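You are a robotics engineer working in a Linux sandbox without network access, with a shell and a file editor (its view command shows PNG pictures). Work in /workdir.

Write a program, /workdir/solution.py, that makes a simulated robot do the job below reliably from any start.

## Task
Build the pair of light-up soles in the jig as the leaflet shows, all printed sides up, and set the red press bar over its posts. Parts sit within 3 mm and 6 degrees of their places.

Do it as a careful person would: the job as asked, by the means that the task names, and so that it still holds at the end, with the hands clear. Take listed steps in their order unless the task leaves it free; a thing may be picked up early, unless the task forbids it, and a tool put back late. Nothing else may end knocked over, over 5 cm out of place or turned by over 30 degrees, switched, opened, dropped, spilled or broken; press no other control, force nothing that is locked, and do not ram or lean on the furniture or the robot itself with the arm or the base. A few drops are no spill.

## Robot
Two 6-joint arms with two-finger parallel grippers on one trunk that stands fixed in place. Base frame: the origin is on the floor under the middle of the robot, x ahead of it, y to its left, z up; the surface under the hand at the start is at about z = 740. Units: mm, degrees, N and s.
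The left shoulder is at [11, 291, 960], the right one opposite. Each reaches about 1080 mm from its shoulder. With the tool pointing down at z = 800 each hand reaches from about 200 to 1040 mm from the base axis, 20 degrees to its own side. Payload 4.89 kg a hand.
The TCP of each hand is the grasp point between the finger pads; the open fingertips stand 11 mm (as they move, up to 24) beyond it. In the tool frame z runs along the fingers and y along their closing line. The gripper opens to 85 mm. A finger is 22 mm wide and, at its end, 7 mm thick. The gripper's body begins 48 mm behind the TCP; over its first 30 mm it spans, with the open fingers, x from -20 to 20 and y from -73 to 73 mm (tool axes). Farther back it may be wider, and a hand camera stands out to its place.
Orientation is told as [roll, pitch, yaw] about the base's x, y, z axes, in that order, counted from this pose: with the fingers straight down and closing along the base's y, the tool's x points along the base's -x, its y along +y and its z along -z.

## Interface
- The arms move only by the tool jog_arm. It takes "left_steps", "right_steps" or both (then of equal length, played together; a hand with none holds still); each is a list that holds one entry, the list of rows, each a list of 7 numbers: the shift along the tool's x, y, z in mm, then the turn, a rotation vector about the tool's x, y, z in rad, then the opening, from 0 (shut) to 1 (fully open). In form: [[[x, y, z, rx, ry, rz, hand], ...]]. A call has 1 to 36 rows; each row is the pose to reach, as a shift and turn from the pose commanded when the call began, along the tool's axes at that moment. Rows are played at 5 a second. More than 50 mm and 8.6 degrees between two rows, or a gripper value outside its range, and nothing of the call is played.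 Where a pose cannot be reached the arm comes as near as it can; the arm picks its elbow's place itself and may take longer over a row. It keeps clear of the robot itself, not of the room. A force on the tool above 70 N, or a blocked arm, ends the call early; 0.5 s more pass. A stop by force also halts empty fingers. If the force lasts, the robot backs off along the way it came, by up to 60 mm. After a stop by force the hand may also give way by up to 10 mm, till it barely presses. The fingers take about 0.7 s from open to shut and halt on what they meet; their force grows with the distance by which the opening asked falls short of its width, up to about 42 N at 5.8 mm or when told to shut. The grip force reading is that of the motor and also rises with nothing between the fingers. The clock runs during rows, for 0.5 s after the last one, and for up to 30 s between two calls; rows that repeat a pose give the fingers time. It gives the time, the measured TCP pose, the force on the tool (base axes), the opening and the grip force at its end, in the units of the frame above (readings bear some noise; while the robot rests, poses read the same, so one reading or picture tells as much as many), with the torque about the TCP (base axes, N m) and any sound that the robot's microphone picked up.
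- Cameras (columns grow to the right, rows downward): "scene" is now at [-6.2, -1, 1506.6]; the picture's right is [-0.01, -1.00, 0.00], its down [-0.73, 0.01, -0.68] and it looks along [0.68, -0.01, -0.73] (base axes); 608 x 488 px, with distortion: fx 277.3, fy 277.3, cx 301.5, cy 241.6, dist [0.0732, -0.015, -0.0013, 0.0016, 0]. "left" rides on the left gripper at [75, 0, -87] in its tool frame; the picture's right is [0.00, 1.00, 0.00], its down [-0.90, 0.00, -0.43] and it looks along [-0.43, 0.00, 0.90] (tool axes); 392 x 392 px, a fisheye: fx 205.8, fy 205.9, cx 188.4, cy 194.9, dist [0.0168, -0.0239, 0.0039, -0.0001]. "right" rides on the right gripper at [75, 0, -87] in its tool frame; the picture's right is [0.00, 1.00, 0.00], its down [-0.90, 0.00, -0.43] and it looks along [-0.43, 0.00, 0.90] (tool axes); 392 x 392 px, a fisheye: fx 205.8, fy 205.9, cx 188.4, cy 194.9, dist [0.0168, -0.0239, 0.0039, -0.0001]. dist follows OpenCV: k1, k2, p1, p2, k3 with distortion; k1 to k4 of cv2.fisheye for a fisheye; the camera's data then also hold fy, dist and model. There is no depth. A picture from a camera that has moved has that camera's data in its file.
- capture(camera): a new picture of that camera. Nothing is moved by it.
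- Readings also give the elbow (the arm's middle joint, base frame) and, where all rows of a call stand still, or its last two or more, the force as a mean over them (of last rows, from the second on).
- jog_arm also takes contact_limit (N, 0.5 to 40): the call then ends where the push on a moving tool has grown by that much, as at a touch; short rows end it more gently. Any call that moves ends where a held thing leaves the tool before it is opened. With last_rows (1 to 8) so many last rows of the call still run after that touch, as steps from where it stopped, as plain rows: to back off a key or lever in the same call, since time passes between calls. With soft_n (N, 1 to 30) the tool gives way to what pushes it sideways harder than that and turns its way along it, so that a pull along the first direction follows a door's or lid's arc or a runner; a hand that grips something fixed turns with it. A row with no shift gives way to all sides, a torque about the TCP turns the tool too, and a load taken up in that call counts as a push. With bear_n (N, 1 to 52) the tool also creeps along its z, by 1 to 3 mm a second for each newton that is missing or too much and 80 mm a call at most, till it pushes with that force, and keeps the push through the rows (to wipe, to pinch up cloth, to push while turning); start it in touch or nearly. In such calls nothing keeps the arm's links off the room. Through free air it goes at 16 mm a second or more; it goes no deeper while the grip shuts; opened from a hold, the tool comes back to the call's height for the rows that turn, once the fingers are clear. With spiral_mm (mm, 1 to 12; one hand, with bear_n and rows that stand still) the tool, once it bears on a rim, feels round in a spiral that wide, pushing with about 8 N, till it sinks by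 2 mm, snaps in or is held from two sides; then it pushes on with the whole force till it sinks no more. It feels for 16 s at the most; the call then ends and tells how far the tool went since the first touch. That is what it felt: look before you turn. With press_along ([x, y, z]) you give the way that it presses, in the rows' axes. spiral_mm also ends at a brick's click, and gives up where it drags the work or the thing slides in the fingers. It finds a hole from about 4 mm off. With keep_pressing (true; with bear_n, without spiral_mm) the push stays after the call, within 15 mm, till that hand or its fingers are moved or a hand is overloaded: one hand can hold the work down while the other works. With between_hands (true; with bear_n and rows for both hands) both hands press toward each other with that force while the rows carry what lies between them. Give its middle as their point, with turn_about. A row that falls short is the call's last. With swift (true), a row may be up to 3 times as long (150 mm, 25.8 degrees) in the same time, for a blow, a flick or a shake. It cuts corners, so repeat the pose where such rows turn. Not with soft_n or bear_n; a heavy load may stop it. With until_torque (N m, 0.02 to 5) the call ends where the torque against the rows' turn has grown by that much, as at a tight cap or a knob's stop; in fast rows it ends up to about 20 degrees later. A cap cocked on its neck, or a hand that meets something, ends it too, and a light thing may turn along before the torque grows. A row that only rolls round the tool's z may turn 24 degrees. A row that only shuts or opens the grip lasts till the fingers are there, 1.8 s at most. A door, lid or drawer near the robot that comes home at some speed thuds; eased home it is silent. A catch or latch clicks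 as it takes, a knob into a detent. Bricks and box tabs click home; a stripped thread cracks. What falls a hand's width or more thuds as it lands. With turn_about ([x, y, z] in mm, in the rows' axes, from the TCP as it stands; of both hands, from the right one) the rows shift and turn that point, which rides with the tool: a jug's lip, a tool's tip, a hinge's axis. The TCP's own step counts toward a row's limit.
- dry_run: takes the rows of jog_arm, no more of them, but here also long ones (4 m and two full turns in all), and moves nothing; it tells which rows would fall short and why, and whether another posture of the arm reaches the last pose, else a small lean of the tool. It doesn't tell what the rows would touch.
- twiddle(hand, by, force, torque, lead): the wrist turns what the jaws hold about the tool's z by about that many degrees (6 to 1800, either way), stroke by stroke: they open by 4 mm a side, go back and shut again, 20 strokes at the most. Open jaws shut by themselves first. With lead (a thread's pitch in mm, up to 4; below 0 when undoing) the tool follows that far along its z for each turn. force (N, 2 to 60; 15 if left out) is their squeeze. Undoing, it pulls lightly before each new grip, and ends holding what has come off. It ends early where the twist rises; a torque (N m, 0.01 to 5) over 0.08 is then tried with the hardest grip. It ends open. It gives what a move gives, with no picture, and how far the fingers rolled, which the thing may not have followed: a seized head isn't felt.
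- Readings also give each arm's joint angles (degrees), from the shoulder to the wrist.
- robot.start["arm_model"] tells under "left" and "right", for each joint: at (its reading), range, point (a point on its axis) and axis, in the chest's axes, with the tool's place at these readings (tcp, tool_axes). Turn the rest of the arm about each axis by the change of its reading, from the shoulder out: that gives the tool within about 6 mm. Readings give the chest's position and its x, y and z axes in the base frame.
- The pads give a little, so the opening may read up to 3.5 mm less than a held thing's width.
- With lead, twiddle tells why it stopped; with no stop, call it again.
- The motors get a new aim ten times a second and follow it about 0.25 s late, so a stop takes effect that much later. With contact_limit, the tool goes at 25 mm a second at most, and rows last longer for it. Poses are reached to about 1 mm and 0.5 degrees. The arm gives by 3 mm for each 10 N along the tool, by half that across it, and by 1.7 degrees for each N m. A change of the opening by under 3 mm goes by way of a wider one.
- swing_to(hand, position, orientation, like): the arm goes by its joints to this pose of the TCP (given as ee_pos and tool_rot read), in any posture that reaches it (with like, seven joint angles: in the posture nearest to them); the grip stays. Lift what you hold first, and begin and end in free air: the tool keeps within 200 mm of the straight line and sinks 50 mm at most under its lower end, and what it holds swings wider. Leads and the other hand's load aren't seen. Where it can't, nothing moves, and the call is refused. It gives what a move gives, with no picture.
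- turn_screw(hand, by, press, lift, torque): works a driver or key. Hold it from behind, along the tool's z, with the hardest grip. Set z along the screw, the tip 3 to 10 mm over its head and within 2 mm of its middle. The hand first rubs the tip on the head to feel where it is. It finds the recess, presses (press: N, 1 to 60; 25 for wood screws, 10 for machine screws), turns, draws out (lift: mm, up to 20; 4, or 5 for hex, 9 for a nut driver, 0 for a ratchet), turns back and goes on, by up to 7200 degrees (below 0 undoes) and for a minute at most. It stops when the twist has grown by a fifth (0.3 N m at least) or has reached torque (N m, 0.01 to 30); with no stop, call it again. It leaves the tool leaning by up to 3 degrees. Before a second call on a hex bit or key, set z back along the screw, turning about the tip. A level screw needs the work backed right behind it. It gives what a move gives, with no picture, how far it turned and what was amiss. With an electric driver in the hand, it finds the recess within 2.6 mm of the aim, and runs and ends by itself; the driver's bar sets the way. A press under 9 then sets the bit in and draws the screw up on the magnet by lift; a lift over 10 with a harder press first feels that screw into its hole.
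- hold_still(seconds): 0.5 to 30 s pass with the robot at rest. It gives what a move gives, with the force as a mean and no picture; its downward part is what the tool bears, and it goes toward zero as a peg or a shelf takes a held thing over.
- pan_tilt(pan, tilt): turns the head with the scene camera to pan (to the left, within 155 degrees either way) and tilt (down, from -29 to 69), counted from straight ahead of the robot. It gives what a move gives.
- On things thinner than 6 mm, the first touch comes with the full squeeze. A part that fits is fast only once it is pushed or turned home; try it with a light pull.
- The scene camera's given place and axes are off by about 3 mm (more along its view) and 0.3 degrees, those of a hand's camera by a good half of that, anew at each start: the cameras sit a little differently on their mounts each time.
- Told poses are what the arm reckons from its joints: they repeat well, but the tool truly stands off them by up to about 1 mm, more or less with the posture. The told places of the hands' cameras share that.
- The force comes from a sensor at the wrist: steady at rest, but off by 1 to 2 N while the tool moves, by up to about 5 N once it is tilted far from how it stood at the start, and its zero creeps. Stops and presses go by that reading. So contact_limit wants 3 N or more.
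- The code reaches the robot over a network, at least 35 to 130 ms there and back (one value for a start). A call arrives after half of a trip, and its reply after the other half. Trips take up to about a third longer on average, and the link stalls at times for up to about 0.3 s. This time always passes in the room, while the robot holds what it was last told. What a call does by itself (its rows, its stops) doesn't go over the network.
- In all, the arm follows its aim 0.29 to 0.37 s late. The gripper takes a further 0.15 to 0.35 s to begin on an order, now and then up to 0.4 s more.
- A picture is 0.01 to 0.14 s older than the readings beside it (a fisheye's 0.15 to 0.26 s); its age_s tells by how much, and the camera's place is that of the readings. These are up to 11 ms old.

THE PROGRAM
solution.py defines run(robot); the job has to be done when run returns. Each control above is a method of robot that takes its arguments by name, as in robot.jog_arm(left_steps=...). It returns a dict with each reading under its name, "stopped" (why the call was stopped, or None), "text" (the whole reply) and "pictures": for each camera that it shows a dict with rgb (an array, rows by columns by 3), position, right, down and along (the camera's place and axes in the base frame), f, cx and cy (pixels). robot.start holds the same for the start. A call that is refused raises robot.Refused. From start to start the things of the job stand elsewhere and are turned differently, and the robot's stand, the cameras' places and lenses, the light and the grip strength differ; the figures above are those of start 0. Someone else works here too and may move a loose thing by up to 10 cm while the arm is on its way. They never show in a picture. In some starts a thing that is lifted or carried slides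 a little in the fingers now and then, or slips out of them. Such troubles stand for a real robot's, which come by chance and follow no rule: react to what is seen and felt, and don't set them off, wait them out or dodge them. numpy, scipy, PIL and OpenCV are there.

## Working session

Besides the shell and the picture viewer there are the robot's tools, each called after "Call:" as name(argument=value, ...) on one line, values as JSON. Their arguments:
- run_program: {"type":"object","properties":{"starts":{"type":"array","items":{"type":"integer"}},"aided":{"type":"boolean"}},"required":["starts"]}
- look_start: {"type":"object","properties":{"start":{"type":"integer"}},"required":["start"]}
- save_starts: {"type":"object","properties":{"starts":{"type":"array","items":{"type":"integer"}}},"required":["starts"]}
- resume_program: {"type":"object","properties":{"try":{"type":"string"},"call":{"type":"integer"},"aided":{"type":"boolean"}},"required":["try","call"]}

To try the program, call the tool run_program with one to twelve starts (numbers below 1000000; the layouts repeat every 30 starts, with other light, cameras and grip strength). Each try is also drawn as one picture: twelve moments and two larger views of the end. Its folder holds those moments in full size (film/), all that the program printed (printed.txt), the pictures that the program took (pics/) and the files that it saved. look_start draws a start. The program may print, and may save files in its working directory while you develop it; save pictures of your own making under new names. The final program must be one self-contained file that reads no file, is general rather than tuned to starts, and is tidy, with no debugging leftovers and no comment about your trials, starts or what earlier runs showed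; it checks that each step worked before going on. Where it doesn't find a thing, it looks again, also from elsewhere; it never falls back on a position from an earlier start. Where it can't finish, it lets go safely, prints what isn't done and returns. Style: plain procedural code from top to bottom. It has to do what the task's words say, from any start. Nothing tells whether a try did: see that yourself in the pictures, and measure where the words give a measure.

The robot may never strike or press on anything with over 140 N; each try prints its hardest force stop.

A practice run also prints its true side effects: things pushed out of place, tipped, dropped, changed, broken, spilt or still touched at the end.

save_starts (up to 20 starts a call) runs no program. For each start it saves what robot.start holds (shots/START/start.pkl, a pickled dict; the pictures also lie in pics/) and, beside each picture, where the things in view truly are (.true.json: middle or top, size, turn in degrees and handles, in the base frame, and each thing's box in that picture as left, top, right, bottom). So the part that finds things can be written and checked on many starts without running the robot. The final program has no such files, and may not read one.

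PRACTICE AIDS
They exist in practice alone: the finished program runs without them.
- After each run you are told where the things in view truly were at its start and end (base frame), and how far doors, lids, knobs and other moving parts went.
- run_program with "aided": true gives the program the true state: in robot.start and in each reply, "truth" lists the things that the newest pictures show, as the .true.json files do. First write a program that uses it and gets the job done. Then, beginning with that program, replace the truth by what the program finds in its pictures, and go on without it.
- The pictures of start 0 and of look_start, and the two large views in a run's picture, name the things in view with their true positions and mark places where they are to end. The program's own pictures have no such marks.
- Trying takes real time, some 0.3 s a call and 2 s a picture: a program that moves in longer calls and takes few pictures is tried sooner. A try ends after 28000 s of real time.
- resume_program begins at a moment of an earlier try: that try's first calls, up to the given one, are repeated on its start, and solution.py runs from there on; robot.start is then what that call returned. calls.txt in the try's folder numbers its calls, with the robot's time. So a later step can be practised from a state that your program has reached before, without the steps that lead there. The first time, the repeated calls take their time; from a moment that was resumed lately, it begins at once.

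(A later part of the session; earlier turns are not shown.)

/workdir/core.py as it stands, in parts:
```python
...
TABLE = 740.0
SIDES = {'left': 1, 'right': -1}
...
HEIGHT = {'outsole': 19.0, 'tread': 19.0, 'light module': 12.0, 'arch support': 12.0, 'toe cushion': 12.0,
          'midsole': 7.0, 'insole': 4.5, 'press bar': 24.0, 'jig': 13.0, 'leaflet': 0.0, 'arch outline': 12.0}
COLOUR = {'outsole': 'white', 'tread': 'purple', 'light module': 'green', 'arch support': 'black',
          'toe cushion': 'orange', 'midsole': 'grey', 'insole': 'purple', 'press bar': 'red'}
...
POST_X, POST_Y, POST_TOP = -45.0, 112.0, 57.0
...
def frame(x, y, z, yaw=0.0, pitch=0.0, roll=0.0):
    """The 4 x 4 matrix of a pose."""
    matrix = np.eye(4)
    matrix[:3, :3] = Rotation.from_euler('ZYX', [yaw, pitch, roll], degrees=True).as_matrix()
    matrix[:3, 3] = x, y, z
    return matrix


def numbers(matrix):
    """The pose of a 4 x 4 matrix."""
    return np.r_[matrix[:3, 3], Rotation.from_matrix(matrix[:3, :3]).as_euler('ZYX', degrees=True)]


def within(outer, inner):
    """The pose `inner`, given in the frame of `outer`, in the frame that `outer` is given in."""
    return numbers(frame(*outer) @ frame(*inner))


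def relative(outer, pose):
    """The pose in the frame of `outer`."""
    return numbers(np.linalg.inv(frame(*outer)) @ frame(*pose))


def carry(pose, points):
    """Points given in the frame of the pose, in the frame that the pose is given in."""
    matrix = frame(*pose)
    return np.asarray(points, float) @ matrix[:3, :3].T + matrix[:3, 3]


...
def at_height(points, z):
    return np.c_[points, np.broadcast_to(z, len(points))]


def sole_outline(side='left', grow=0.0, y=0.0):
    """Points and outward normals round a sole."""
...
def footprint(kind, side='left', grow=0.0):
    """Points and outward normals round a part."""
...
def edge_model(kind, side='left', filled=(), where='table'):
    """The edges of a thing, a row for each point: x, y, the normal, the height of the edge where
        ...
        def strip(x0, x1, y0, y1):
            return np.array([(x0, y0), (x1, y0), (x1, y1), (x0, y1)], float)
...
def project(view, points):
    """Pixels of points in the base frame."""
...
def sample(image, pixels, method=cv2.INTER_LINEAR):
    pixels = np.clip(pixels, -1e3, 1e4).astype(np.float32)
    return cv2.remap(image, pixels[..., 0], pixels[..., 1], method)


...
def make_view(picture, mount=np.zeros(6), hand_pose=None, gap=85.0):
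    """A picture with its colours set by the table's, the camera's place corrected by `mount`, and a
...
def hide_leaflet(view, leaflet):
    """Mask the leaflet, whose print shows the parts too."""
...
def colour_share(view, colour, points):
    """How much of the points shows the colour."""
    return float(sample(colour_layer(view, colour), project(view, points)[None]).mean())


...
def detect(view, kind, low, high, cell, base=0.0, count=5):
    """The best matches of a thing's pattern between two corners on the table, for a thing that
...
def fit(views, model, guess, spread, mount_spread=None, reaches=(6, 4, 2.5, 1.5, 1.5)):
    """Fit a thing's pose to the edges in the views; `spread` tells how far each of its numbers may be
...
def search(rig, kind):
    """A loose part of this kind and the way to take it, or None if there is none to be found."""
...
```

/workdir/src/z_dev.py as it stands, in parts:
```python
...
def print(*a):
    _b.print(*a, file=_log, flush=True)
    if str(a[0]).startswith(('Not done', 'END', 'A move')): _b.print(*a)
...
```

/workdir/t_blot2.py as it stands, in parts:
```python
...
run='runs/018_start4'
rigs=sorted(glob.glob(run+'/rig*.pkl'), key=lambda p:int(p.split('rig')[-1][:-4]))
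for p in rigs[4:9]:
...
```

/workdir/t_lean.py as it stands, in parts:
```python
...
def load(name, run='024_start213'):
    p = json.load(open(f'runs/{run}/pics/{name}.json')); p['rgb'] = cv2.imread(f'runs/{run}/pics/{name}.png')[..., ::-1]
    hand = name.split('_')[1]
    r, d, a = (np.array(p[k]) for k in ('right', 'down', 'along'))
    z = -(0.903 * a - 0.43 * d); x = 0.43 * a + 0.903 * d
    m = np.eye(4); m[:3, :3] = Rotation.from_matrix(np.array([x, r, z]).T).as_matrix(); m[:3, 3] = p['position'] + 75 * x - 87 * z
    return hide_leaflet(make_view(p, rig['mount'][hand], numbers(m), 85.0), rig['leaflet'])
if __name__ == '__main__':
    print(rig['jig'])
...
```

Call:
run_program(starts=[130,131,132,133,134,135,136,137], aided=true)

```text
start 130: the program ran to its end; ended at 747 s after 377 calls; force stops 0; side effects: none; picture: runs/027_start130/film.png
truly, at the start (base frame, mm): left outsole middle [628.0, -24.0, 749.0], turned -102.0 degrees; light module middle [803.0, 448.0, 746.0], turned 150.0 degrees; arch support middle [758.0, 61.0, 746.0], turned -136.0 degrees; toe cushion middle [808.0, -52.0, 746.0], turned -35.0 degrees; left midsole middle [563.0, 492.0, 759.0], turned -96.0 degrees; left insole middle [606.0, -247.0, 758.0], turned -96.0 degrees; right outsole middle [671.0, 345.0, 749.0], turned -98.0 degrees; light module middle [748.0, 259.0, 746.0], turned 82.0 degrees; arch support middle [818.0, -236.0, 746.0], turned 66.0 degrees; toe cushion middle [779.0, -185.0, 746.0], turned -16.0 degrees; right midsole middle [613.0, -154.0, 759.0], turned -93.0 degrees; right insole middle [570.0, 584.0, 758.0], turned -93.0 degrees; press bar middle [464.0, -382.0, 752.0], turned -27.0 degrees; wooden rest middle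 [606.0, -200.0, 748.0], turned -94.0 degrees
truly, at the end (base frame, mm): left outsole middle [615.0, 202.0, 757.0], turned -90.0 degrees; light module middle [803.0, 448.0, 746.0], turned 150.0 degrees; arch support middle [758.0, 61.0, 746.0], turned -136.0 degrees; toe cushion middle [808.0, -52.0, 746.0], turned -35.0 degrees; left insole middle [616.0, 202.0, 766.0], turned -90.0 degrees; right outsole middle [615.0, 97.0, 757.0], turned -90.0 degrees; light module middle [750.0, 260.0, 746.0], turned 83.0 degrees; arch support middle [818.0, -236.0, 746.0], turned 66.0 degrees; toe cushion middle [779.0, -185.0, 746.0], turned -16.0 degrees; right insole middle [615.0, 98.0, 766.0], turned -90.0 degrees; press bar middle [464.0, -382.0, 752.0], turned -27.0 degrees; wooden rest middle [563.0, 538.0, 748.0], turned -94.0 degrees
Not done: left light module, right light module, left arch support, right arch support, left toe cushion, right toe cushion, press bar
END [747s c377] 6 done; views 96 cpu 53

start 131: the program ran to its end; ended at 734 s after 408 calls; force stops 0; side effects: none; picture: runs/027_start131/film.png
truly, at the start (base frame, mm): left outsole middle [619.0, -68.0, 749.0], turned -104.0 degrees; light module middle [879.0, 570.0, 746.0], turned -93.0 degrees; arch support middle [917.0, -286.0, 746.0], turned 10.0 degrees; toe cushion middle [791.0, 37.0, 746.0], turned -126.0 degrees; left midsole middle [580.0, 498.0, 759.0], turned -81.0 degrees; left insole middle [579.0, -290.0, 758.0], turned -82.0 degrees; right outsole middle [639.0, 344.0, 749.0], turned -85.0 degrees; light module middle [794.0, 142.0, 746.0], turned 99.0 degrees; arch support middle [778.0, -30.0, 746.0], turned 156.0 degrees; toe cushion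 middle [737.0, -455.0, 746.0], turned 24.0 degrees; right midsole middle [564.0, -198.0, 759.0], turned -79.0 degrees; right insole middle [563.0, 589.0, 758.0], turned -78.0 degrees; press bar middle [773.0, -372.0, 752.0], turned 1.0 degrees; wooden rest middle [568.0, -244.0, 748.0], turned -81.0 degrees
truly, at the end (base frame, mm): left outsole middle [665.0, 202.0, 757.0], turned -90.0 degrees; light module middle [879.0, 570.0, 746.0], turned -93.0 degrees; arch support middle [917.0, -286.0, 746.0], turned 10.0 degrees; toe cushion middle [791.0, 37.0, 746.0], turned -126.0 degrees; left insole middle [664.0, 202.0, 766.0], turned -90.0 degrees; right outsole middle [665.0, 97.0, 757.0], turned -90.0 degrees; light module middle [794.0, 142.0, 746.0], turned 99.0 degrees; arch support middle [778.0, -30.0, 746.0], turned 156.0 degrees; toe cushion middle [737.0, -455.0, 746.0], turned 24.0 degrees; right insole middle [665.0, 97.0, 766.0], turned -90.0 degrees; press bar middle [773.0, -372.0, 752.0], turned 1.0 degrees; wooden rest middle [569.0, 543.0, 748.0], turned -79.0 degrees; wooden rest middle [568.0, -244.0, 748.0], turned -81.0 degrees
Not done: left light module, right light module, left arch support, right arch support, left toe cushion, right toe cushion, press bar
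END [734s c408] 6 done; views 104 cpu 114

start 132: the program ran to its end; ended at 570 s after 326 calls; force stops 0; side effects: none; picture: runs/027_start132/film.png
truly, at the start (base frame, mm): left outsole middle [675.0, 67.0, 749.0], turned -109.0 degrees; light module middle [605.0, 691.0, 746.0], turned -86.0 degrees; arch support middle [929.0, 87.0, 746.0], turned -123.0 degrees; toe cushion middle [872.0, -74.0, 746.0], turned -56.0 degrees; left midsole middle [742.0, 559.0, 759.0], turned -96.0 degrees; left insole middle [738.0, -165.0, 758.0], turned -96.0 degrees; right outsole middle [711.0, 428.0, 749.0], turned -99.0 degrees; light module middle [850.0, 295.0, 746.0], turned 136.0 degrees; arch support middle [917.0, 267.0, 746.0], turned 86.0 degrees; toe cushion middle [1000.0, 9.0, 746.0], turned 80.0 degrees; right midsole middle [745.0, -72.0, 759.0], turned -93.0 degrees; right insole middle [748.0, 651.0, 758.0], turned -93.0 degrees; press bar middle [709.0, -263.0, 752.0], turned 170.0 degrees; wooden rest middle [738.0, -118.0, 748.0], turned -94.0 degrees; wooden rest middle [742.0, 605.0, 748.0], turned -94.0 degrees
truly, at the end (base frame, mm): left outsole middle [715.0, 302.0, 757.0], turned -91.0 degrees; light module middle [605.0, 691.0, 746.0], turned -86.0 degrees; arch support middle [929.0, 87.0, 746.0], turned -123.0 degrees; toe cushion middle [872.0, -74.0, 746.0], turned -56.0 degrees; left insole middle [714.0, 302.0, 766.0], turned -91.0 degrees; right outsole middle [715.0, 197.0, 757.0], turned -90.0 degrees; light module middle [850.0, 295.0, 746.0], turned 136.0 degrees; arch support middle [917.0, 267.0, 746.0], turned 86.0 degrees; toe cushion middle [1000.0, 9.0, 746.0], turned 80.0 degrees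; right insole middle [715.0, 198.0, 766.0], turned -89.0 degrees; press bar middle [709.0, -263.0, 752.0], turned 170.0 degrees; wooden rest middle [742.0, 605.0, 748.0], turned -94.0 degrees
Not done: left light module, right light module, left arch support, right arch support, left toe cushion, right toe cushion, press bar
END [570s c326] 6 done; views 69 cpu 45

start 133: the program ran to its end; ended at 797 s after 420 calls; force stops 0; side effects: none; picture: runs/027_start133/film.png
truly, at the start (base frame, mm): left outsole middle [689.0, -21.0, 749.0], turned 111.0 degrees; light module middle [784.0, 555.0, 746.0], turned 134.0 degrees; arch support middle [842.0, -204.0, 746.0], turned 111.0 degrees; toe cushion middle [760.0, -404.0, 746.0], turned 76.0 degrees; left midsole middle [582.0, 459.0, 759.0], turned -93.0 degrees; left insole middle [591.0, -250.0, 758.0], turned -90.0 degrees; right outsole middle [521.0, 335.0, 749.0], turned -102.0 degrees; light module middle [695.0, 304.0, 746.0], turned -100.0 degrees; arch support middle [844.0, -80.0, 746.0], turned -54.0 degrees; toe cushion middle [727.0, -204.0, 746.0], turned 91.0 degrees; right midsole middle [588.0, -157.0, 759.0], turned -87.0 degrees; right insole middle [584.0, 552.0, 758.0], turned -90.0 degrees; press bar middle [577.0, -334.0, 752.0], turned -3.0 degrees; wooden rest middle [587.0, -203.0, 748.0], turned -88.0 degrees; leaflet middle [940.0, 250.0, 873.0], turned -83.0 degrees; wooden rest middle [580.0, 505.0, 748.0], turned -91.0 degrees
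truly, at the end (base frame, mm): left outsole middle [614.0, 203.0, 757.0], turned -90.0 degrees; light module middle [784.0, 555.0, 746.0], turned 134.0 degrees; arch support middle [842.0, -204.0, 746.0], turned 111.0 degrees; toe cushion middle [760.0, -404.0, 746.0], turned 76.0 degrees; left midsole middle [597.0, 261.0, 789.0], turned -97.0 degrees; left insole middle [591.0, -250.0, 758.0], turned -90.0 degrees; right outsole middle [616.0, 97.0, 757.0], turned -90.0 degrees; light module middle [695.0, 304.0, 746.0], turned -100.0 degrees; arch support middle [844.0, -80.0, 746.0], turned -54.0 degrees; toe cushion middle [727.0, -204.0, 746.0], turned 91.0 degrees; right midsole middle [608.0, 99.0, 770.0], turned 91.0 degrees; right insole middle [584.0, 552.0, 758.0], turned -90.0 degrees; press bar middle [577.0, -334.0, 752.0], turned -3.0 degrees; wooden rest middle [580.0, 506.0, 748.0], turned -91.0 degrees
Not done (dev) midsole [794s c419]
Not done: left light module, right light module, left arch support, right arch support, left toe cushion, right toe cushion, left midsole, right midsole, left insole, right insole, press bar
END [797s c420] 2 done; views 135 cpu 211

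start 134: the program ran to its end; ended at 1447 s after 610 calls; force stops 0; side effects: none; picture: runs/027_start134/film.png
truly, at the start (base frame, mm): left outsole middle [587.0, -66.0, 749.0], turned -95.0 degrees; light module middle [670.0, 282.0, 746.0], turned -134.0 degrees; arch support middle [816.0, 77.0, 746.0], turned -122.0 degrees; toe cushion middle [763.0, -152.0, 746.0], turned -61.0 degrees; left midsole middle [791.0, 317.0, 759.0], turned -90.0 degrees; left insole middle [614.0, -286.0, 758.0], turned -107.0 degrees; right outsole middle [577.0, 593.0, 749.0], turned 115.0 degrees; light module middle [853.0, 10.0, 746.0], turned 35.0 degrees; arch support middle [865.0, -189.0, 746.0], turned 64.0 degrees; toe cushion middle [837.0, -305.0, 746.0], turned -136.0 degrees; right midsole middle [639.0, -197.0, 759.0], turned -104.0 degrees; right insole middle [790.0, 410.0, 758.0], turned -87.0 degrees; press bar middle [772.0, -422.0, 752.0], turned 157.0 degrees; wooden rest middle [624.0, -241.0, 748.0], turned -105.0 degrees; wooden rest middle [787.0, 363.0, 748.0], turned -89.0 degrees
truly, at the end (base frame, mm): left outsole middle [666.0, 152.0, 757.0], turned -90.0 degrees; light module middle [673.0, 299.0, 746.0], turned -114.0 degrees; arch support middle [816.0, 77.0, 746.0], turned -122.0 degrees; toe cushion middle [763.0, -152.0, 746.0], turned -61.0 degrees; left midsole middle [666.0, 153.0, 760.0], turned -90.0 degrees; left insole middle [615.0, -289.0, 758.0], turned -106.0 degrees; right outsole middle [665.0, 47.0, 757.0], turned -90.0 degrees; light module middle [853.0, 10.0, 746.0], turned 35.0 degrees; arch support middle [865.0, -189.0, 746.0], turned 64.0 degrees; toe cushion middle [837.0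, -305.0, 746.0], turned -136.0 degrees; right midsole middle [806.0, 600.0, 770.0], turned -180.0 degrees; right insole middle [790.0, 410.0, 758.0], turned -87.0 degrees; press bar middle [772.0, -422.0, 752.0], turned 157.0 degrees
Not done (dev) midsole [1443s c609]
Not done: left light module, right light module, left arch support, right arch support, left toe cushion, right toe cushion, right midsole, left insole, right insole, press bar
END [1447s c610] 3 done; views 171 cpu 333

start 135: the program ran to its end; ended at 1364 s after 625 calls; force stops 0; side effects: none; picture: runs/027_start135/film.png
truly, at the start (base frame, mm): left outsole middle [695.0, -86.0, 749.0], turned -103.0 degrees; light module middle [823.0, 397.0, 746.0], turned -94.0 degrees; arch support middle [867.0, -109.0, 746.0], turned 146.0 degrees; toe cushion middle [972.0, -253.0, 746.0], turned -25.0 degrees; left midsole middle [692.0, 432.0, 759.0], turned -66.0 degrees; left insole middle [725.0, -308.0, 758.0], turned -61.0 degrees; right outsole middle [661.0, 284.0, 749.0], turned -84.0 degrees; light module middle [788.0, 241.0, 746.0], turned 91.0 degrees; arch support middle [897.0, 57.0, 746.0], turned -5.0 degrees; toe cushion middle [988.0, -376.0, 746.0], turned 64.0 degrees; right midsole middle [678.0, -228.0, 759.0], turned -58.0 degrees; right insole middle [652.0, 516.0, 758.0], turned -63.0 degrees; press bar middle [715.0, -468.0, 752.0], turned -23.0 degrees; wooden rest middle [699.0, -269.0, 748.0], turned -59.0 degrees
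truly, at the end (base frame, mm): left outsole middle [498.0, 85.0, 749.0], turned 28.0 degrees; light module middle [823.0, 397.0, 746.0], turned -94.0 degrees; arch support middle [867.0, -109.0, 746.0], turned 146.0 degrees; toe cushion middle [972.0, -253.0, 746.0], turned -25.0 degrees; left midsole middle [386.0, 144.0, 745.0], turned -123.0 degrees; left insole middle [726.0, -307.0, 758.0], turned -61.0 degrees; right outsole middle [765.0, 47.0, 757.0], turned -90.0 degrees; light module middle [789.0, 241.0, 746.0], turned 91.0 degrees; arch support middle [897.0, 57.0, 746.0], turned -5.0 degrees; toe cushion middle [988.0, -376.0, 746.0], turned 64.0 degrees; right midsole middle [765.0, 47.0, 760.0], turned -90.0 degrees; right insole middle [652.0, 516.0, 758.0], turned -63.0 degrees; press bar middle [715.0, -468.0, 752.0], turned -23.0 degrees; wooden rest middle [669.0, 473.0, 748.0], turned -65.0 degrees
Not done (dev) midsole [1360s c624]
Not done: left light module, right light module, left arch support, right arch support, left toe cushion, right toe cushion, left midsole, left insole, right insole, press bar
END [1364s c625] 3 done; views 166 cpu 266

start 136: the program ran to its end; ended at 905 s after 516 calls; force stops 0; side effects: none; picture: runs/027_start136/film.png
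truly, at the start (base frame, mm): left outsole middle [579.0, 33.0, 749.0], turned -96.0 degrees; light module middle [792.0, 272.0, 746.0], turned -75.0 degrees; arch support middle [790.0, -81.0, 746.0], turned 110.0 degrees; toe cushion middle [787.0, 132.0, 746.0], turned -146.0 degrees; left midsole middle [567.0, 507.0, 759.0], turned -116.0 degrees; left insole middle [532.0, -183.0, 758.0], turned -110.0 degrees; right outsole middle [813.0, 490.0, 749.0], turned 1.0 degrees; light module middle [857.0, 347.0, 746.0], turned -140.0 degrees; arch support middle [707.0, -210.0, 746.0], turned -130.0 degrees; toe cushion middle [989.0, -101.0, 746.0], turned -1.0 degrees; right midsole middle [561.0, -95.0, 759.0], turned -107.0 degrees; right insole middle [605.0, 592.0, 758.0], turned -113.0 degrees; press bar middle [579.0, -358.0, 752.0], turned -28.0 degrees; wooden rest middle [544.0, -138.0, 748.0], turned -108.0 degrees; wooden rest middle [584.0, 551.0, 748.0], turned -114.0 degrees
truly, at the end (base frame, mm): left outsole middle [665.0, 252.0, 757.0], turned -90.0 degrees; light module middle [792.0, 272.0, 746.0], turned -75.0 degrees; arch support middle [790.0, -81.0, 746.0], turned 110.0 degrees; toe cushion middle [787.0, 132.0, 746.0], turned -146.0 degrees; left midsole middle [666.0, 252.0, 760.0], turned -90.0 degrees; left insole middle [864.0, 519.0, 770.0], turned 0.0 degrees; right outsole middle [665.0, 147.0, 757.0], turned -90.0 degrees; light module middle [857.0, 347.0, 746.0], turned -140.0 degrees; arch support middle [707.0, -210.0, 746.0], turned -130.0 degrees; toe cushion middle [989.0, -101.0, 746.0], turned -1.0 degrees; right insole middle [665.0, 147.0, 766.0], turned -90.0 degrees; press bar middle [579.0, -358.0, 752.0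], turned -28.0 degrees; wooden rest middle [584.0, 551.0, 748.0], turned -114.0 degrees
Not done (dev) insole [902s c515]
Not done: left light module, right light module, left arch support, right arch support, left toe cushion, right toe cushion, left insole, press bar
END [905s c516] 5 done; views 164 cpu 129

start 137: the program ran to its end; ended at 545 s after 307 calls; force stops 0; side effects: none; picture: runs/027_start137/film.png
truly, at the start (base frame, mm): left outsole middle [476.0, 6.0, 749.0], turned 63.0 degrees; light module middle [443.0, 345.0, 746.0], turned -154.0 degrees; arch support middle [740.0, 111.0, 746.0], turned 176.0 degrees; toe cushion middle [682.0, -104.0, 746.0], turned 129.0 degrees; left midsole middle [507.0, 516.0, 759.0], turned -123.0 degrees; left insole middle [537.0, -231.0, 758.0], turned -78.0 degrees; right outsole middle [707.0, 376.0, 749.0], turned -93.0 degrees; light module middle [899.0, 526.0, 746.0], turned -96.0 degrees; arch support middle [785.0, 167.0, 746.0], turned 149.0 degrees; toe cushion middle [929.0, -48.0, 746.0], turned -84.0 degrees; right midsole middle [515.0, -141.0, 759.0], turned -75.0 degrees; right insole middle [556.0, 596.0, 758.0], turned -120.0 degrees; press bar middle [772.0, -297.0, 752.0], turned 2.0 degrees; wooden rest middle [523.0, -186.0, 748.0], turned -76.0 degrees; wooden rest middle [529.0, 558.0, 748.0], turned -121.0 degrees; leaflet middle [955.0, 222.0, 873.0], turned -91.0 degrees
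truly, at the end (base frame, mm): left outsole middle [615.0, 252.0, 757.0], turned -90.0 degrees; light module middle [443.0, 345.0, 746.0], turned -154.0 degrees; arch support middle [740.0, 111.0, 746.0], turned 176.0 degrees; toe cushion middle [682.0, -104.0, 746.0], turned 129.0 degrees; left insole middle [615.0, 252.0, 766.0], turned -89.0 degrees; right outsole middle [615.0, 147.0, 757.0], turned -90.0 degrees; light module middle [899.0, 526.0, 746.0], turned -96.0 degrees; arch support middle [785.0, 167.0, 746.0], turned 149.0 degrees; toe cushion middle [929.0, -48.0, 746.0], turned -84.0 degrees; right insole middle [615.0, 147.0, 766.0], turned -90.0 degrees; press bar middle [772.0, -297.0, 752.0], turned 2.0 degrees; wooden rest middle [529.0, 558.0, 748.0], turned -121.0 degrees; green last middle [620.0, -870.0, 773.0], turned -102.0 degrees
Not done: left light module, right light module, left arch support, right arch support, left toe cushion, right toe cushion, press bar
END [545s c307] 6 done; views 66 cpu 45
```

```bash
cd /workdir && cat > ev2.sh <<'EOF'
#!/bin/bash
# ev2.sh RUN_START : recovery story
awk '/DROP at/ {print "  " $0; next} /find_leaning .*None|  inspect|survey|  fit|  salvage|  set_down|  nudge/ {next} /identify .*None/ {n++; next}
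/identify/ {if (n) print "   (" n " x not found)"; n=0; print substr($0,1,110); getline; if ($0 ~ /truth/ && ($0 ~ /, [1-9][0-9]+\)/)) print substr($0,1,170); next}
/> salvage|> nudge|> set_down|> turn_over|is_seated|grasp .*None|insert .*False/ {if (n) print "   (" n " x not found)"; n=0; print substr($0,1,130)}' /workdir/runs/$1/log.txt
EOF
chmod +x ev2.sh; ./ev2.sh 027_start135 | head -120
```

```text
[60s c31]   identify [outsole] -> [left (695.31 -84.39 740.7 -12.87 -0.12 -0.03)] 
        DROP at row 3 of 6
[73s c38]   insert  -> False 
[80s c43]   is_seated [right outsole left] -> False 
   (1 x not found)
[96s c49]   identify [outsole] -> [right (668.12 -58.58 776.41 50.63 -45.7 68.06)] 
[96s c49] > salvage [ outsole (673.32 -66.13 749.28 50.63 0 0) 44.90] {}
[132s c62]   identify [outsole] -> [right (660.27 283.52 740.2 6.47 -0.13 0)] 
[134s c64]   grasp [] -> None 
[137s c66]   identify [outsole] -> [right (720.32 320.37 740.43 7.63 -0.05 0.07)] 
[139s c68]   identify [outsole] -> [right (720.49 320.13 740.25 7.64 -0.15 -0.01)] 
        DROP at row 4 of 7
[152s c75]   insert  -> False 
[159s c80]   is_seated [left outsole right] -> False 
   (1 x not found)
[168s c84]   identify [outsole] -> [right (666.75 -53.1 778.89 48.68 -45.49 67.72)] 
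        truth [('left outs', [669.0, -84.0, 749.0], -36.0, 0), ('right out', [706.0, 242.0, 772.0], 0.0, 53)]
[168s c84] > salvage [ outsole (671.66 -60.83 751.83 48.68 0 0) 45.26] {}
[204s c98]   identify [outsole] -> [right (706.62 234.45 766.76 5.03 -3.5 -53.22)] 
        truth [('left outs', [669.0, -84.0, 749.0], -36.0, 0), ('right out', [706.0, 242.0, 772.0], 0.0, 53)]
[204s c98] > salvage [ outsole (705.6 242 743.33 5.03 0 0) 58.93] {}
[219s c104] > set_down [ left outsole left (705.6 242 740 5.03 0 0) (0 0 -38.75 0 0 0) 18.00 52.00] {}
[240s c114]   identify [outsole] -> [right (961.83 555.57 740.09 -2.84 0.04 0.03)] 
[242s c116]   identify [outsole] -> [right (961.88 555.63 740.12 -2.82 -0.01 0.01)] 
[269s c133]   is_seated [left outsole right] -> True 
   (2 x not found)
[284s c141]   identify [outsole] -> [left (668.38 -85.07 740.58 -36.25 -0.09 -0.01)] 
[294s c145]   identify [outsole] -> [left (669.9 -83.05 740.67 -36.21 -0.07 -0.02)] 
[320s c162]   is_seated [right outsole left] -> True 
[330s c166]   identify [midsole] -> [left (691.28 431.56 756.41 23.9 -0.08 0.01)] 
        DROP at row 8 of 11
[344s c173]   insert  -> False 
[350s c178]   is_seated [left midsole left] -> False 
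[352s c180]   identify [midsole] -> [left (751.41 189.36 780.47 -0.07 3.12 39.06)] 
        truth [('left mids', [753.0, 188.0, 782.0], -2.0, 39), ('right mid', [678.0, -228.0, 759.0], 32.0, 0)]
[352s c180] > salvage [ midsole (751.55 187.16 764.5 -0.07 0 0) 54.88] {}
[369s c186] > set_down [ left midsole left (751.55 187.16 740 -0.07 0 0) (0 0 -38.83 0 0 0) 6.80 0.00] {}
   (2 x not found)
[394s c201]   identify [midsole] -> [right (678.62 -226.37 756.55 32.5 -0.12 0.02)] 
        truth [('left mids', [528.0, 160.0, 770.0], 90.0, 90), ('right mid', [678.0, -228.0, 759.0], 32.0, 0)]
        DROP at row 8 of 11
[407s c208]   insert  -> False 
[414s c213]   is_seated [right midsole right] -> False 
[424s c217]   identify [midsole] -> [right (744.66 19.13 767.31 0.88 -0.25 0.03)] 
        truth [('left mids', [528.0, 160.0, 770.0], 90.0, 90), ('right mid', [745.0, 20.0, 770.0], 1.0, 0)]
[426s c219]   identify [midsole] -> [right (744.53 19.03 767.32 0.74 -0.24 -0.49)] 
        truth [('left mids', [528.0, 160.0, 770.0], 90.0, 90), ('right mid', [745.0, 20.0, 770.0], 1.0, 0)]
[460s c241]   is_seated [left midsole right] -> True 
   (4 x not found)
[492s c255]   identify [midsole] -> [left (661.46 169.03 782.46 -141.96 44.18 -31.57)] 
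        truth [('left mids', [528.0, 160.0, 770.0], 90.0, 90), ('right mid', [765.0, 47.0, 760.0], 0.0, 0)]
[492s c255] > salvage [ midsole (660.95 166.31 769.19 -141.96 0 0) 59.05] {}
   (2 x not found)
[531s c271]   identify [midsole] -> [right (685.97 167.1 767.08 84.96 -14.12 -55.88)] 
        truth [('left mids', [528.0, 160.0, 770.0], 90.0, 90), ('right mid', [765.0, 47.0, 760.0], 0.0, 0)]
[531s c271] > salvage [ midsole (683.04 166.87 746.09 84.96 0 0) 42.25] {}
[559s c282]   identify [midsole] -> [right (686.39 195.75 746.03 162.1 46.01 -28.74)] 
        truth [('left mids', [528.0, 160.0, 770.0], 90.0, 90), ('right mid', [765.0, 47.0, 760.0], 0.0, 0)]
[559s c282] > salvage [ midsole (683.77 194.83 740 162.1 0 0) 60.36] {}
[588s c294]   identify [midsole] -> [right (710.27 202.74 768.76 1.01 -13.94 83.1)] 
        truth [('left mids', [528.0, 160.0, 770.0], 90.0, 90), ('right mid', [765.0, 47.0, 760.0], 0.0, 0)]
[588s c294] > salvage [ midsole (710.23 199.26 743.59 1.01 0 0) 14.75] {}
   (2 x not found)
[627s c309]   identify [midsole] -> [right (697.05 161.2 780.15 65.41 -33.61 -46.78)] 
        truth [('left mids', [528.0, 160.0, 770.0], 90.0, 90), ('right mid', [765.0, 47.0, 760.0], 0.0, 0)]
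[627s c309] > salvage [ midsole (694.18 161.05 761.68 65.41 0 0) 49.61] {}
[643s c315] > set_down [ left midsole left (694.18 161.05 740 65.41 0 0) (0 0 -38.8 0 0 0) 5.20 0.00] {}
   (2 x not found)
[668s c327]   identify [midsole] -> [right (700.6 169.44 785.36 54.86 -33.87 -35.19)] 
        truth [('left mids', [528.0, 160.0, 770.0], 90.0, 90), ('right mid', [765.0, 47.0, 760.0], 0.0, 0)]
[668s c327] > salvage [ midsole (698.04 169.29 770.75 54.86 0 0) 57.16] {}
   (2 x not found)
[707s c342]   identify [midsole] -> [right (702.02 172.79 789.77 50.94 -41.82 -26.65)] 
        truth [('left mids', [528.0, 160.0, 770.0], 90.0, 90), ('right mid', [765.0, 47.0, 760.0], 0.0, 0)]
[707s c342] > salvage [ midsole (699.48 172.16 778.4 50.94 0 0) 61.23] {}
   (3 x not found)
[753s c359]   identify [midsole] -> [left (749.37 197.52 790.65 161.83 -42.62 -49.91)] 
        truth [('left mids', [528.0, 160.0, 770.0], 90.0, 90), ('right mid', [765.0, 47.0, 760.0], 0.0, 0)]
[753s c359] > salvage [ midsole (749.99 194.5 771.25 161.83 0 0) 47.22] {}
[784s c370]   identify [midsole] -> [right (682.14 177.58 760.77 -183.72 40.37 -22.91)] 
        truth [('left mids', [528.0, 160.0, 770.0], 90.0, 90), ('right mid', [765.0, 47.0, 760.0], 0.0, 0)]
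[784s c370] > salvage [ midsole (679.97 176.36 750.9 -183.72 0 0) 62.60] {}
   (2 x not found)
[824s c385]   identify [midsole] -> [left (694.84 161.89 778.73 54.07 -42.76 -37.75)] 
        truth [('left mids', [528.0, 160.0, 770.0], 90.0, 90), ('right mid', [765.0, 47.0, 760.0], 0.0, 0)]
[824s c385] > salvage [ midsole (692 161.63 763.2 54.07 0 0) 55.68] {}
[841s c391] > set_down [ left midsole left (692 161.63 740 -125.93 0 0) (0 0 -38.84 0 0 0) 5.60 0.00] {}
   (2 x not found)
[875s c407]   identify [midsole] -> [right (388.84 148.19 740.39 -35.97 -0.06 0)] 
        truth [('left mids', [390.0, 149.0, 744.0], 144.0, 180), ('right mid', [765.0, 47.0, 760.0], 0.0, 0)]
[885s c413] > turn_over [ left midsole (-37.95 0.11 -20.67 -0.1 -0.28 0.57) 65.00] {}
[917s c424] > set_down [ right midsole left (388.84 148.19 740.39 -35.97 -0.06 0) (-54.91 -0.29 -19.43 -179.9 0.28 0.57) 51.20] {}
   (14 x not found)
[1010s c467]   identify [midsole] -> [left (768.9 148.74 780.35 62.76 -55.92 15.21)] 
        truth [('left mids', [388.0, 146.0, 746.0], -35.0, 17), ('right mid', [765.0, 47.0, 760.0], 0.0, 0)]
   (3 x not found)
[1033s c476]   identify [midsole] -> [right (726.31 -5.81 791.63 51.7 49.41 -29.12)] 
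        truth [('left mids', [388.0, 146.0, 746.0], -35.0, 17), ('right mid', [765.0, 47.0, 760.0], 0.0, 0)]
[1033s c476] > salvage [ midsole (726.41 -2.93 779.29 51.7 0 0) 60.19] {}
   (1 x not found)
[1061s c489]   identify [midsole] -> [left (389.09 144.46 740.59 -39.4 -0.15 -0.02)] 
        truth [('left mids', [388.0, 146.0, 746.0], -35.0, 17), ('right mid', [765.0, 47.0, 760.0], 0.0, 0)]
[1076s c497]   grasp [] -> None 
   (14 x not found)
[1147s c532]   identify [midsole] -> [left (758.92 152.07 782.88 48.83 -49.53 34.21)] 
        truth [('left mids', [386.0, 144.0, 745.0], -33.0, 17), ('right mid', [765.0, 47.0, 760.0], 0.0, 0)]
[1147s c532] > salvage [ midsole (758.95 149.12 768.63 48.83 0 0) 57.69] {}
   (12 x not found)
[1230s c569]   identify [midsole] -> [left (773.13 146.67 778.11 65.04 -55.99 13.77)] 
        truth [('left mids', [386.0, 144.0, 745.0], -33.0, 17), ('right mid', [765.0, 47.0, 760.0], 0.0, 0)]
   (3 x not found)
[1253s c578]   identify [midsole] -> [left (718.46 -5.79 791.64 -121.81 -51.33 24.83)] 
        truth [('left mids', [386.0, 144.0, 745.0], -33.0, 17), ('right mid', [765.0, 47.0, 760.0], 0.0, 0)]
[1253s c578] > salvage [ midsole (718.52 -2.91 780.99 -121.81 0 0) 61.93] {}
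   (12 x not found)
[1337s c615]   identify [midsole] -> [right (769.22 153 786.05 51 -52.5 25.94)] 
        truth [('left mids', [386.0, 144.0, 745.0], -33.0, 17), ('right mid', [765.0, 47.0, 760.0], 0.0, 0)]
[1337s c615] > salvage [ midsole (768.84 150.09 774.96 51 0 0) 61.51] {}
[1360s c624]   is_seated [left midsole left] -> False 
```

```bash
cd /workdir && cat > t_lean4.py <<'EOF'
import pickle, glob, re, sys, ast, numpy as np, cv2
from core import *
from multiprocessing import Pool
cv2.setNumThreads(1)
def cases():
    for d in sorted(glob.glob('runs/027_*')):
        rig = pickle.load(open(sorted(glob.glob(d + '/rig*.pkl'))[0], 'rb'))[0]
        L = open(d + '/log.txt').read().split('\n'); n = None
        for i, l in enumerate(L):
            m = re.match(r'\s+fit \[(\d+)\]', l)
            if m: n = int(m.group(1))
            m = re.search(r'find_leaning \[(\w+)\] -> (.*)', l)
            if m and L[i - 1].lstrip().startswith('fit') and 'truth' in L[i + 2]:
                yield d, rig, n, m.group(1), ast.literal_eval(L[i + 2].split('truth')[1].strip())
def work(c):
    d, rig, n, kind, truth = c
    p, a, k = pickle.load(open(f'{d}/view{n}.pkl', 'rb')); view = hide_leaflet(make_view(p, *a, **k), rig['leaflet'])
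    out = []
    for y in (-POST_Y, POST_Y):
        top, matches = within(rig['jig']['left'], [POST_X, y, POST_TOP]), []
        if np.linalg.norm(top[:2] - view['camera'][:2, 3]) > 170: continue
        for yaw in range(0, 360, 30):
            slope = frame(*top[:3], yaw, 0, 47) @ frame(0, 0, -TABLE)
            tilted = dict(view, camera=np.linalg.inv(slope) @ view['camera'])
            score, guess = detect(tilted, kind, (-75, -50), (75, 0), 4.0, count=1)[0]
            matches.append((score, numbers(slope @ frame(*guess))))
        for (rank, (score, guess)), side, turn in itertools.product(enumerate(sorted(matches, key=lambda m: -m[0])[:6]), SIDES, (0, 180)):
            model = edge_model(kind, side)
            pose, q = fit([view], model, within(guess, [0, 0, 0, turn]), np.full(6, 10.0), reaches=(12, 8, 6, 4, 2.5, 1.5, 1.5))
            if q < 0.35: continue
            pts = carry(pose, at_height(footprint(kind, side)[0], HEIGHT[kind]))
            sight = sample(view['clear'], project(view, pts)[None], cv2.INTER_NEAREST).mean()
            col = colour_share(view, COLOUR[kind], carry(pose, at_height(sole_outline(side, -5.0)[0], HEIGHT[kind] if kind != 'outsole' else 9)))
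            low = carry(pose, at_height(footprint(kind, side)[0], 0))[:, 2].min() - TABLE
            mid = carry(pose, [0, 0, HEIGHT[kind] / 2])
            err = min([np.linalg.norm(mid - t[1]) for t in truth] or [999])
            out.append(dict(d=d[-3:], n=n, kind=kind, rank=rank, turn=turn, score=score, q=q, sight=sight, col=col, low=low, pose=pose, err=err, post=relative(pose, top)[:3]))
    tl = [t for t in truth if 25 < t[3] < 155 and min(np.linalg.norm(np.array(t[1][:2]) - within(rig['jig']['left'], [POST_X, y, 0])[:2]) for y in (-POST_Y, POST_Y)) < 90]
    return d[-3:], n, kind, view['camera'][:3, 3], tl, out
if __name__ == '__main__':
    C = list(cases()); print(len(C))
    with Pool(8) as P: R = P.map(work, C, 1)
    pickle.dump(R, open('lean.pkl', 'wb'))
EOF
nproc; time python3 t_lean4.py
```

```text
2
394
Still running in the background as job /tmp/bash_jobs.1000/9443fa4111f3 (pid 11583).
```

```bash
cd /workdir && for s in 133 134 136; do echo "=== $s"; ./ev2.sh 027_start$s | grep -v "^   (" | cut -c1-150 | grep -v "identify.*insole.*0\.[0-9]*)\] $" | head -48; done
```

```text
=== 133
[63s c33]   identify [outsole] -> [right (520.79 335.19 740.34 -12.17 -0.15 -0.01)] 
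        DROP at row 4 of 7
[75s c40]   insert  -> False 
[82s c45]   is_seated [left outsole right] -> False 
[83s c47]   identify [outsole] -> [right (544.61 245.33 772.73 -40.71 -3.61 37.75)] 
        truth [('left outs', [689.0, -21.0, 749.0], 201.0, 0), ('right out', [541.0, 241.0, 780.0], -37.0, 38)]
[83s c47] > salvage [ outsole (540.46 241.23 754.82 -40.71 0 0) 69.35] {}
[101s c54] > set_down [ left outsole left (540.46 241.23 740 -40.71 0 0) (0 0 -36.03 0 0 0) 16.80 0.00] {}
[115s c64]   identify [outsole] -> [right (567.84 225.28 753.23 -11.92 -0.36 -1.01)] 
[116s c66]   identify [outsole] -> [right (567.7 225.4 753.07 -11.96 -0.33 -0.27)] 
[140s c83]   is_seated [left outsole right] -> True 
[149s c87]   identify [outsole] -> [left (690.28 -21.7 739.64 -159.22 -0.07 0.04)] 
        DROP at row 9 of 12
[162s c94]   insert  -> False 
[169s c99]   is_seated [right outsole left] -> False 
[178s c103]   identify [outsole] -> [left (661.63 80.74 767.22 -103.52 -0.19 -0.03)] 
[180s c105]   identify [outsole] -> [left (661.53 80.75 766.94 -103.52 -0.21 -0.23)] 
[207s c122]   is_seated [left outsole left] -> True 
[211s c124]   identify [midsole] -> [left (581.82 459.35 756.32 -2.82 -0.02 -0)] 
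        DROP at row 7 of 10
[223s c131]   insert  -> False 
[229s c136]   is_seated [left midsole left] -> False 
[231s c138]   identify [midsole] -> [left (604.87 240.33 779.99 -1.23 3.11 39.83)] 
        truth [('left mids', [604.0, 238.0, 782.0], -3.0, 39), ('right mid', [588.0, -157.0, 759.0], 3.0, 0)]
[231s c138] > salvage [ midsole (604.96 238.09 763.76 -1.23 0 0) 54.40] {}
[247s c145] > set_down [ left midsole left (604.96 238.09 740 -1.23 0 0) (0 0 -38.83 0 0 0) 6.80 0.00] {}
[274s c162]   identify [midsole] -> [right (589.07 -157.7 755.64 3.19 -0.14 0.01)] 
        truth [('left mids', [598.0, 253.0, 782.0], 21.0, 67), ('right mid', [588.0, -157.0, 759.0], 3.0, 0)]
        DROP at row 7 of 10
[286s c169]   insert  -> False 
[292s c174]   is_seated [right midsole right] -> False 
[302s c178]   identify [midsole] -> [right (604.79 63.98 777.4 0.1 2.35 -35.73)] 
        truth [('left mids', [598.0, 253.0, 782.0], 21.0, 67), ('right mid', [605.0, 65.0, 780.0], 2.0, 35)]
[302s c178] > salvage [ midsole (604.91 66.02 762.6 0.1 0 0) 56.85] {}
[317s c184] > set_down [ left midsole left (604.91 66.02 740 0.1 0 0) (0 0 -38.02 0 0 0) 6.80 0.00] {}
[350s c202]   identify [midsole] -> [left (597.17 255.81 781.36 12.27 -3.03 65.07)] 
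        truth [('left mids', [598.0, 253.0, 782.0], 21.0, 67), ('right mid', [608.0, 99.0, 770.0], 181.0, 170)]
[350s c202] > salvage [ midsole (597.76 252.7 758.37 12.27 0 0) 33.75] {}
[366s c208] > set_down [ left midsole left (597.76 252.7 740 12.27 0 0) (0 0 -38.83 0 0 0) 6.80 0.00] {}
[406s c228]   identify [midsole] -> [right (630.74 274.26 775.49 30.9 31.29 -64.14)] 
        truth [('left mids', [598.0, 252.0, 783.0], 102.0, 90), ('right mid', [608.0, 99.0, 770.0], 181.0, 170)]
[406s c228] > salvage [ midsole (629.8 277.37 752.68 30.9 0 0) 34.65] {}
[422s c234] > set_down [ left midsole left (629.8 277.37 740 30.9 0 0) (0 0 -38.85 0 0 0) 7.20 0.00] {}
[458s c254]   identify [midsole] -> [right (550.22 274.85 763.09 -75.84 -48.51 12)] 
        truth [('left mids', [597.0, 261.0, 789.0], -7.0, 85), ('right mid', [608.0, 99.0, 770.0], 181.0, 170)]
[520s c286]   identify [midsole] -> [right (612.26 95.08 756.75 6.06 -12.14 2.89)] 
        truth [('left mids', [597.0, 261.0, 789.0], -7.0, 85), ('right mid', [608.0, 99.0, 770.0], 181.0, 170)]
[520s c286] > nudge [ midsole (612.26 95.08 756.75 6.06 -12.14 2.89)] {}
=== 134
[60s c31]   identify [outsole] -> [left (588.22 -64.95 740.55 -4.75 -0.16 0.02)] 
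        DROP at row 3 of 6
[72s c38]   insert  -> False 
[79s c43]   is_seated [right outsole left] -> False 
[107s c53]   identify [outsole] -> [right (577.08 592.8 740.56 -154.63 -0.11 0.01)] 
        truth [('left outs', [598.0, -114.0, 758.0], 197.0, 166), ('right out', [577.0, 593.0, 749.0], 205.0, 0)]
        DROP at row 21 of 23
[122s c60]   insert  -> False 
[131s c65]   is_seated [left outsole right] -> False 
[140s c69]   identify [outsole] -> [right (656.69 229.75 753.38 100.56 0.63 0.06)] 
        truth [('left outs', [598.0, -114.0, 758.0], 197.0, 166), ('right out', [656.0, 230.0, 762.0], 100.0, 1)]
[142s c71]   identify [outsole] -> [right (656.59 229.54 753.48 100.45 0.42 1.68)] 
        truth [('left outs', [598.0, -114.0, 758.0], 197.0, 166), ('right out', [656.0, 230.0, 762.0], 100.0, 1)]
[179s c89]   is_seated [left outsole right] -> True 
[236s c117]   identify [tread] -> [right (599.24 -114.57 749.48 16.36 0.07 -13.3)] 
        truth [('left outs', [598.0, -114.0, 758.0], 197.0, 166), ('right out', [666.0, 47.0, 757.0], 0.0, 0)]
[247s c123] > turn_over [ right tread (27.95 0.17 -26.41 0.17 0.19 -0.07) 58.50] {}
[278s c134] > set_down [ left outsole left (599.24 -114.57 749.48 16.36 0.07 -13.3) (37.92 -0.08 -25.01 179.83 -0.19 -0.07) 73.00]
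[296s c142]   identify [outsole] -> [left (509.72 358.93 740.47 60.72 -0.1 0.01)] 
[329s c160]   is_seated [left outsole left] -> True 
[338s c164]   identify [midsole] -> [right (640.18 -198.19 756.71 -13.34 -0.02 -0.02)] 
        DROP at row 7 of 10
[351s c171]   insert  -> False 
[357s c176]   is_seated [right midsole right] -> False 
[367s c180]   identify [midsole] -> [right (659.89 8.91 781.09 3.62 2.65 -42.02)] 
        truth [('left mids', [791.0, 317.0, 759.0], 0.0, 0), ('right mid', [659.0, 11.0, 783.0], 6.0, 41)]
[367s c180] > salvage [ midsole (659.87 11.26 764.12 3.62 0 0) 52.98] {}
[383s c186] > set_down [ left midsole left (659.87 11.26 740 3.62 0 0) (0 0 -38.84 0 0 0) 7.30 0.00] {}
[408s c200]   identify [midsole] -> [left (791.81 316.73 756.87 -0.42 0.04 -0.01)] 
        truth [('left mids', [791.0, 317.0, 759.0], 0.0, 0), ('right mid', [806.0, 600.0, 770.0], -90.0, 90)]
        DROP at row 6 of 9
[421s c207]   insert  -> False 
[427s c212]   is_seated [left midsole left] -> False 
[429s c214]   identify [midsole] -> [left (686.83 184.52 767.72 4.83 1.13 -7.81)] 
        truth [('left mids', [686.0, 182.0, 770.0], 4.0, 0), ('right mid', [806.0, 600.0, 770.0], -90.0, 90)]
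[432s c216]   identify [midsole] -> [left (686.7 182.5 768.03 3.57 0.2 0.04)] 
        truth [('left mids', [686.0, 182.0, 770.0], 4.0, 0), ('right mid', [806.0, 600.0, 770.0], -90.0, 90)]
[466s c238]   is_seated [left midsole left] -> True 
[480s c246]   identify [midsole] -> [right (602.88 -21.28 764.62 57.37 -48.68 -8.92)] 
        truth [('left mids', [665.0, 152.0, 760.0], 0.0, 0), ('right mid', [806.0, 600.0, 770.0], -90.0, 90)]
[497s c252]   identify [midsole] -> [right (675.94 1.89 774 30.52 46.42 -42.2)] 
        truth [('left mids', [665.0, 152.0, 760.0], 0.0, 0), ('right mid', [806.0, 600.0, 770.0], -90.0, 90)]
[497s c252] > salvage [ midsole (676.37 4.87 756.98 30.52 0 0) 52.86] {}
[567s c279]   identify [midsole] -> [left (633.93 185.89 760.77 -51.95 49.51 29.35)] 
        truth [('left mids', [665.0, 152.0, 760.0], 0.0, 0), ('right mid', [806.0, 600.0, 770.0], -90.0, 90)]
[567s c279] > salvage [ midsole (634 183 748.35 -51.95 0 0) 60.09] {}
[593s c290]   identify [midsole] -> [right (668.64 183.93 777.85 46.44 50.31 3.97)] 
        truth [('left mids', [665.0, 153.0, 760.0], 0.0, 0), ('right mid', [806.0, 600.0, 770.0], -90.0, 90)]
=== 136
[58s c31]   identify [outsole] -> [left (579.97 32.91 740.29 -6.17 -0.12 -0.06)] 
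[67s c35]   identify [outsole] -> [left (579.14 34.03 740.53 -6.16 -0.18 0.02)] 
        DROP at row 3 of 6
[79s c42]   insert  -> False 
[86s c47]   is_seated [left outsole left] -> False 
[107s c55]   identify [outsole] -> [right (811.72 490.7 740.45 91.51 -0.09 0.03)] 
        truth [('left outs', [566.0, 3.0, 749.0], 153.0, 180), ('right out', [813.0, 490.0, 749.0], 91.0, 0)]
        DROP at row 8 of 11
[122s c62]   insert  -> False 
[129s c67]   is_seated [left outsole right] -> False 
[131s c69]   identify [outsole] -> [right (745.04 319.65 753.77 40.89 0.02 0.37)] 
        truth [('left outs', [566.0, 3.0, 749.0], 153.0, 180), ('right out', [746.0, 319.0, 762.0], 41.0, 0)]
[134s c71]   identify [outsole] -> [right (745.02 319.61 753.67 40.83 -0.42 -0.25)] 
        truth [('left outs', [566.0, 3.0, 749.0], 153.0, 180), ('right out', [746.0, 319.0, 762.0], 41.0, 0)]
[147s c79]   insert  -> False 
[155s c85]   is_seated [left outsole right] -> False 
[157s c87]   identify [outsole] -> [right (684.06 218.08 753.29 21.94 -0.6 0.06)] 
        truth [('left outs', [566.0, 3.0, 749.0], 153.0, 180), ('right out', [685.0, 217.0, 762.0], 22.0, 0)]
[182s c104]   is_seated [left outsole right] -> True 
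[214s c120]   identify [tread] -> [right (566.28 3.48 740.44 -26.94 -0.09 -0.01)] 
        truth [('left outs', [566.0, 3.0, 749.0], 153.0, 180), ('right out', [665.0, 147.0, 757.0], 0.0, 0)]
[223s c126] > turn_over [ left tread (27.63 0.12 -26.02 -0.04 -0.34 -0.04) 58.50] {}
[255s c138] > set_down [ right outsole left (566.28 3.48 740.44 -26.94 -0.09 -0.01) (38.15 0.04 -24.66 -179.96 0.34 -0.04) 73.00] 
[272s c146]   identify [outsole] -> [left (871.35 -239.63 740.19 59.95 -0.16 0.01)] 
[300s c163]   is_seated [right outsole left] -> True 
[304s c165]   identify [midsole] -> [right (562.03 -95.07 756.26 -16.58 0.01 -0)] 
        DROP at row 6 of 9
[316s c172]   insert  -> False 
[323s c177]   is_seated [right midsole right] -> False 
[338s c183]   identify [midsole] -> [right (590.01 102.17 785.34 88.17 -45.03 -2.82)] 
        truth [('left mids', [567.0, 507.0, 759.0], -26.0, 0), ('right mid', [617.0, 55.0, 753.0], -4.0, 15)]
[344s c185]   identify [midsole] -> [right (616.48 57.01 749.92 -3.58 0.8 15.22)] 
        truth [('left mids', [567.0, 507.0, 759.0], -26.0, 0), ('right mid', [617.0, 55.0, 753.0], -4.0, 15)]
[353s c188]   identify [midsole] -> [right (617.64 55.8 749.68 -3.64 0.81 15.75)] 
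        truth [('left mids', [567.0, 507.0, 759.0], -26.0, 0), ('right mid', [617.0, 55.0, 753.0], -4.0, 15)]
[388s c210]   is_seated [right midsole right] -> True 
[396s c214]   identify [midsole] -> [left (566.13 507.95 756.38 -25.75 -0.1 -0.02)] 
        DROP at row 8 of 11
[408s c221]   insert  -> False 
[414s c226]   is_seated [left midsole left] -> False 
[416s c228]   identify [midsole] -> [left (645.11 280.7 767.94 0.03 0.13 -0.08)] 
[419s c230]   identify [midsole] -> [left (645.08 280.93 767.68 -0.04 -0.24 0.56)] 
[451s c252]   is_seated [left midsole left] -> True 
        DROP at row 8 of 11
[472s c263]   insert  -> False 
[486s c270]   is_seated [right insole left] -> False 
[501s c278]   identify [insole] -> [right (604.33 592.32 756.13 -22.67 -0.06 -0)] 
        truth [('left inso', [604.0, 69.0, 767.0], -2.0, 61), ('right ins', [605.0, 592.0, 758.0], -23.0, 0)]
```

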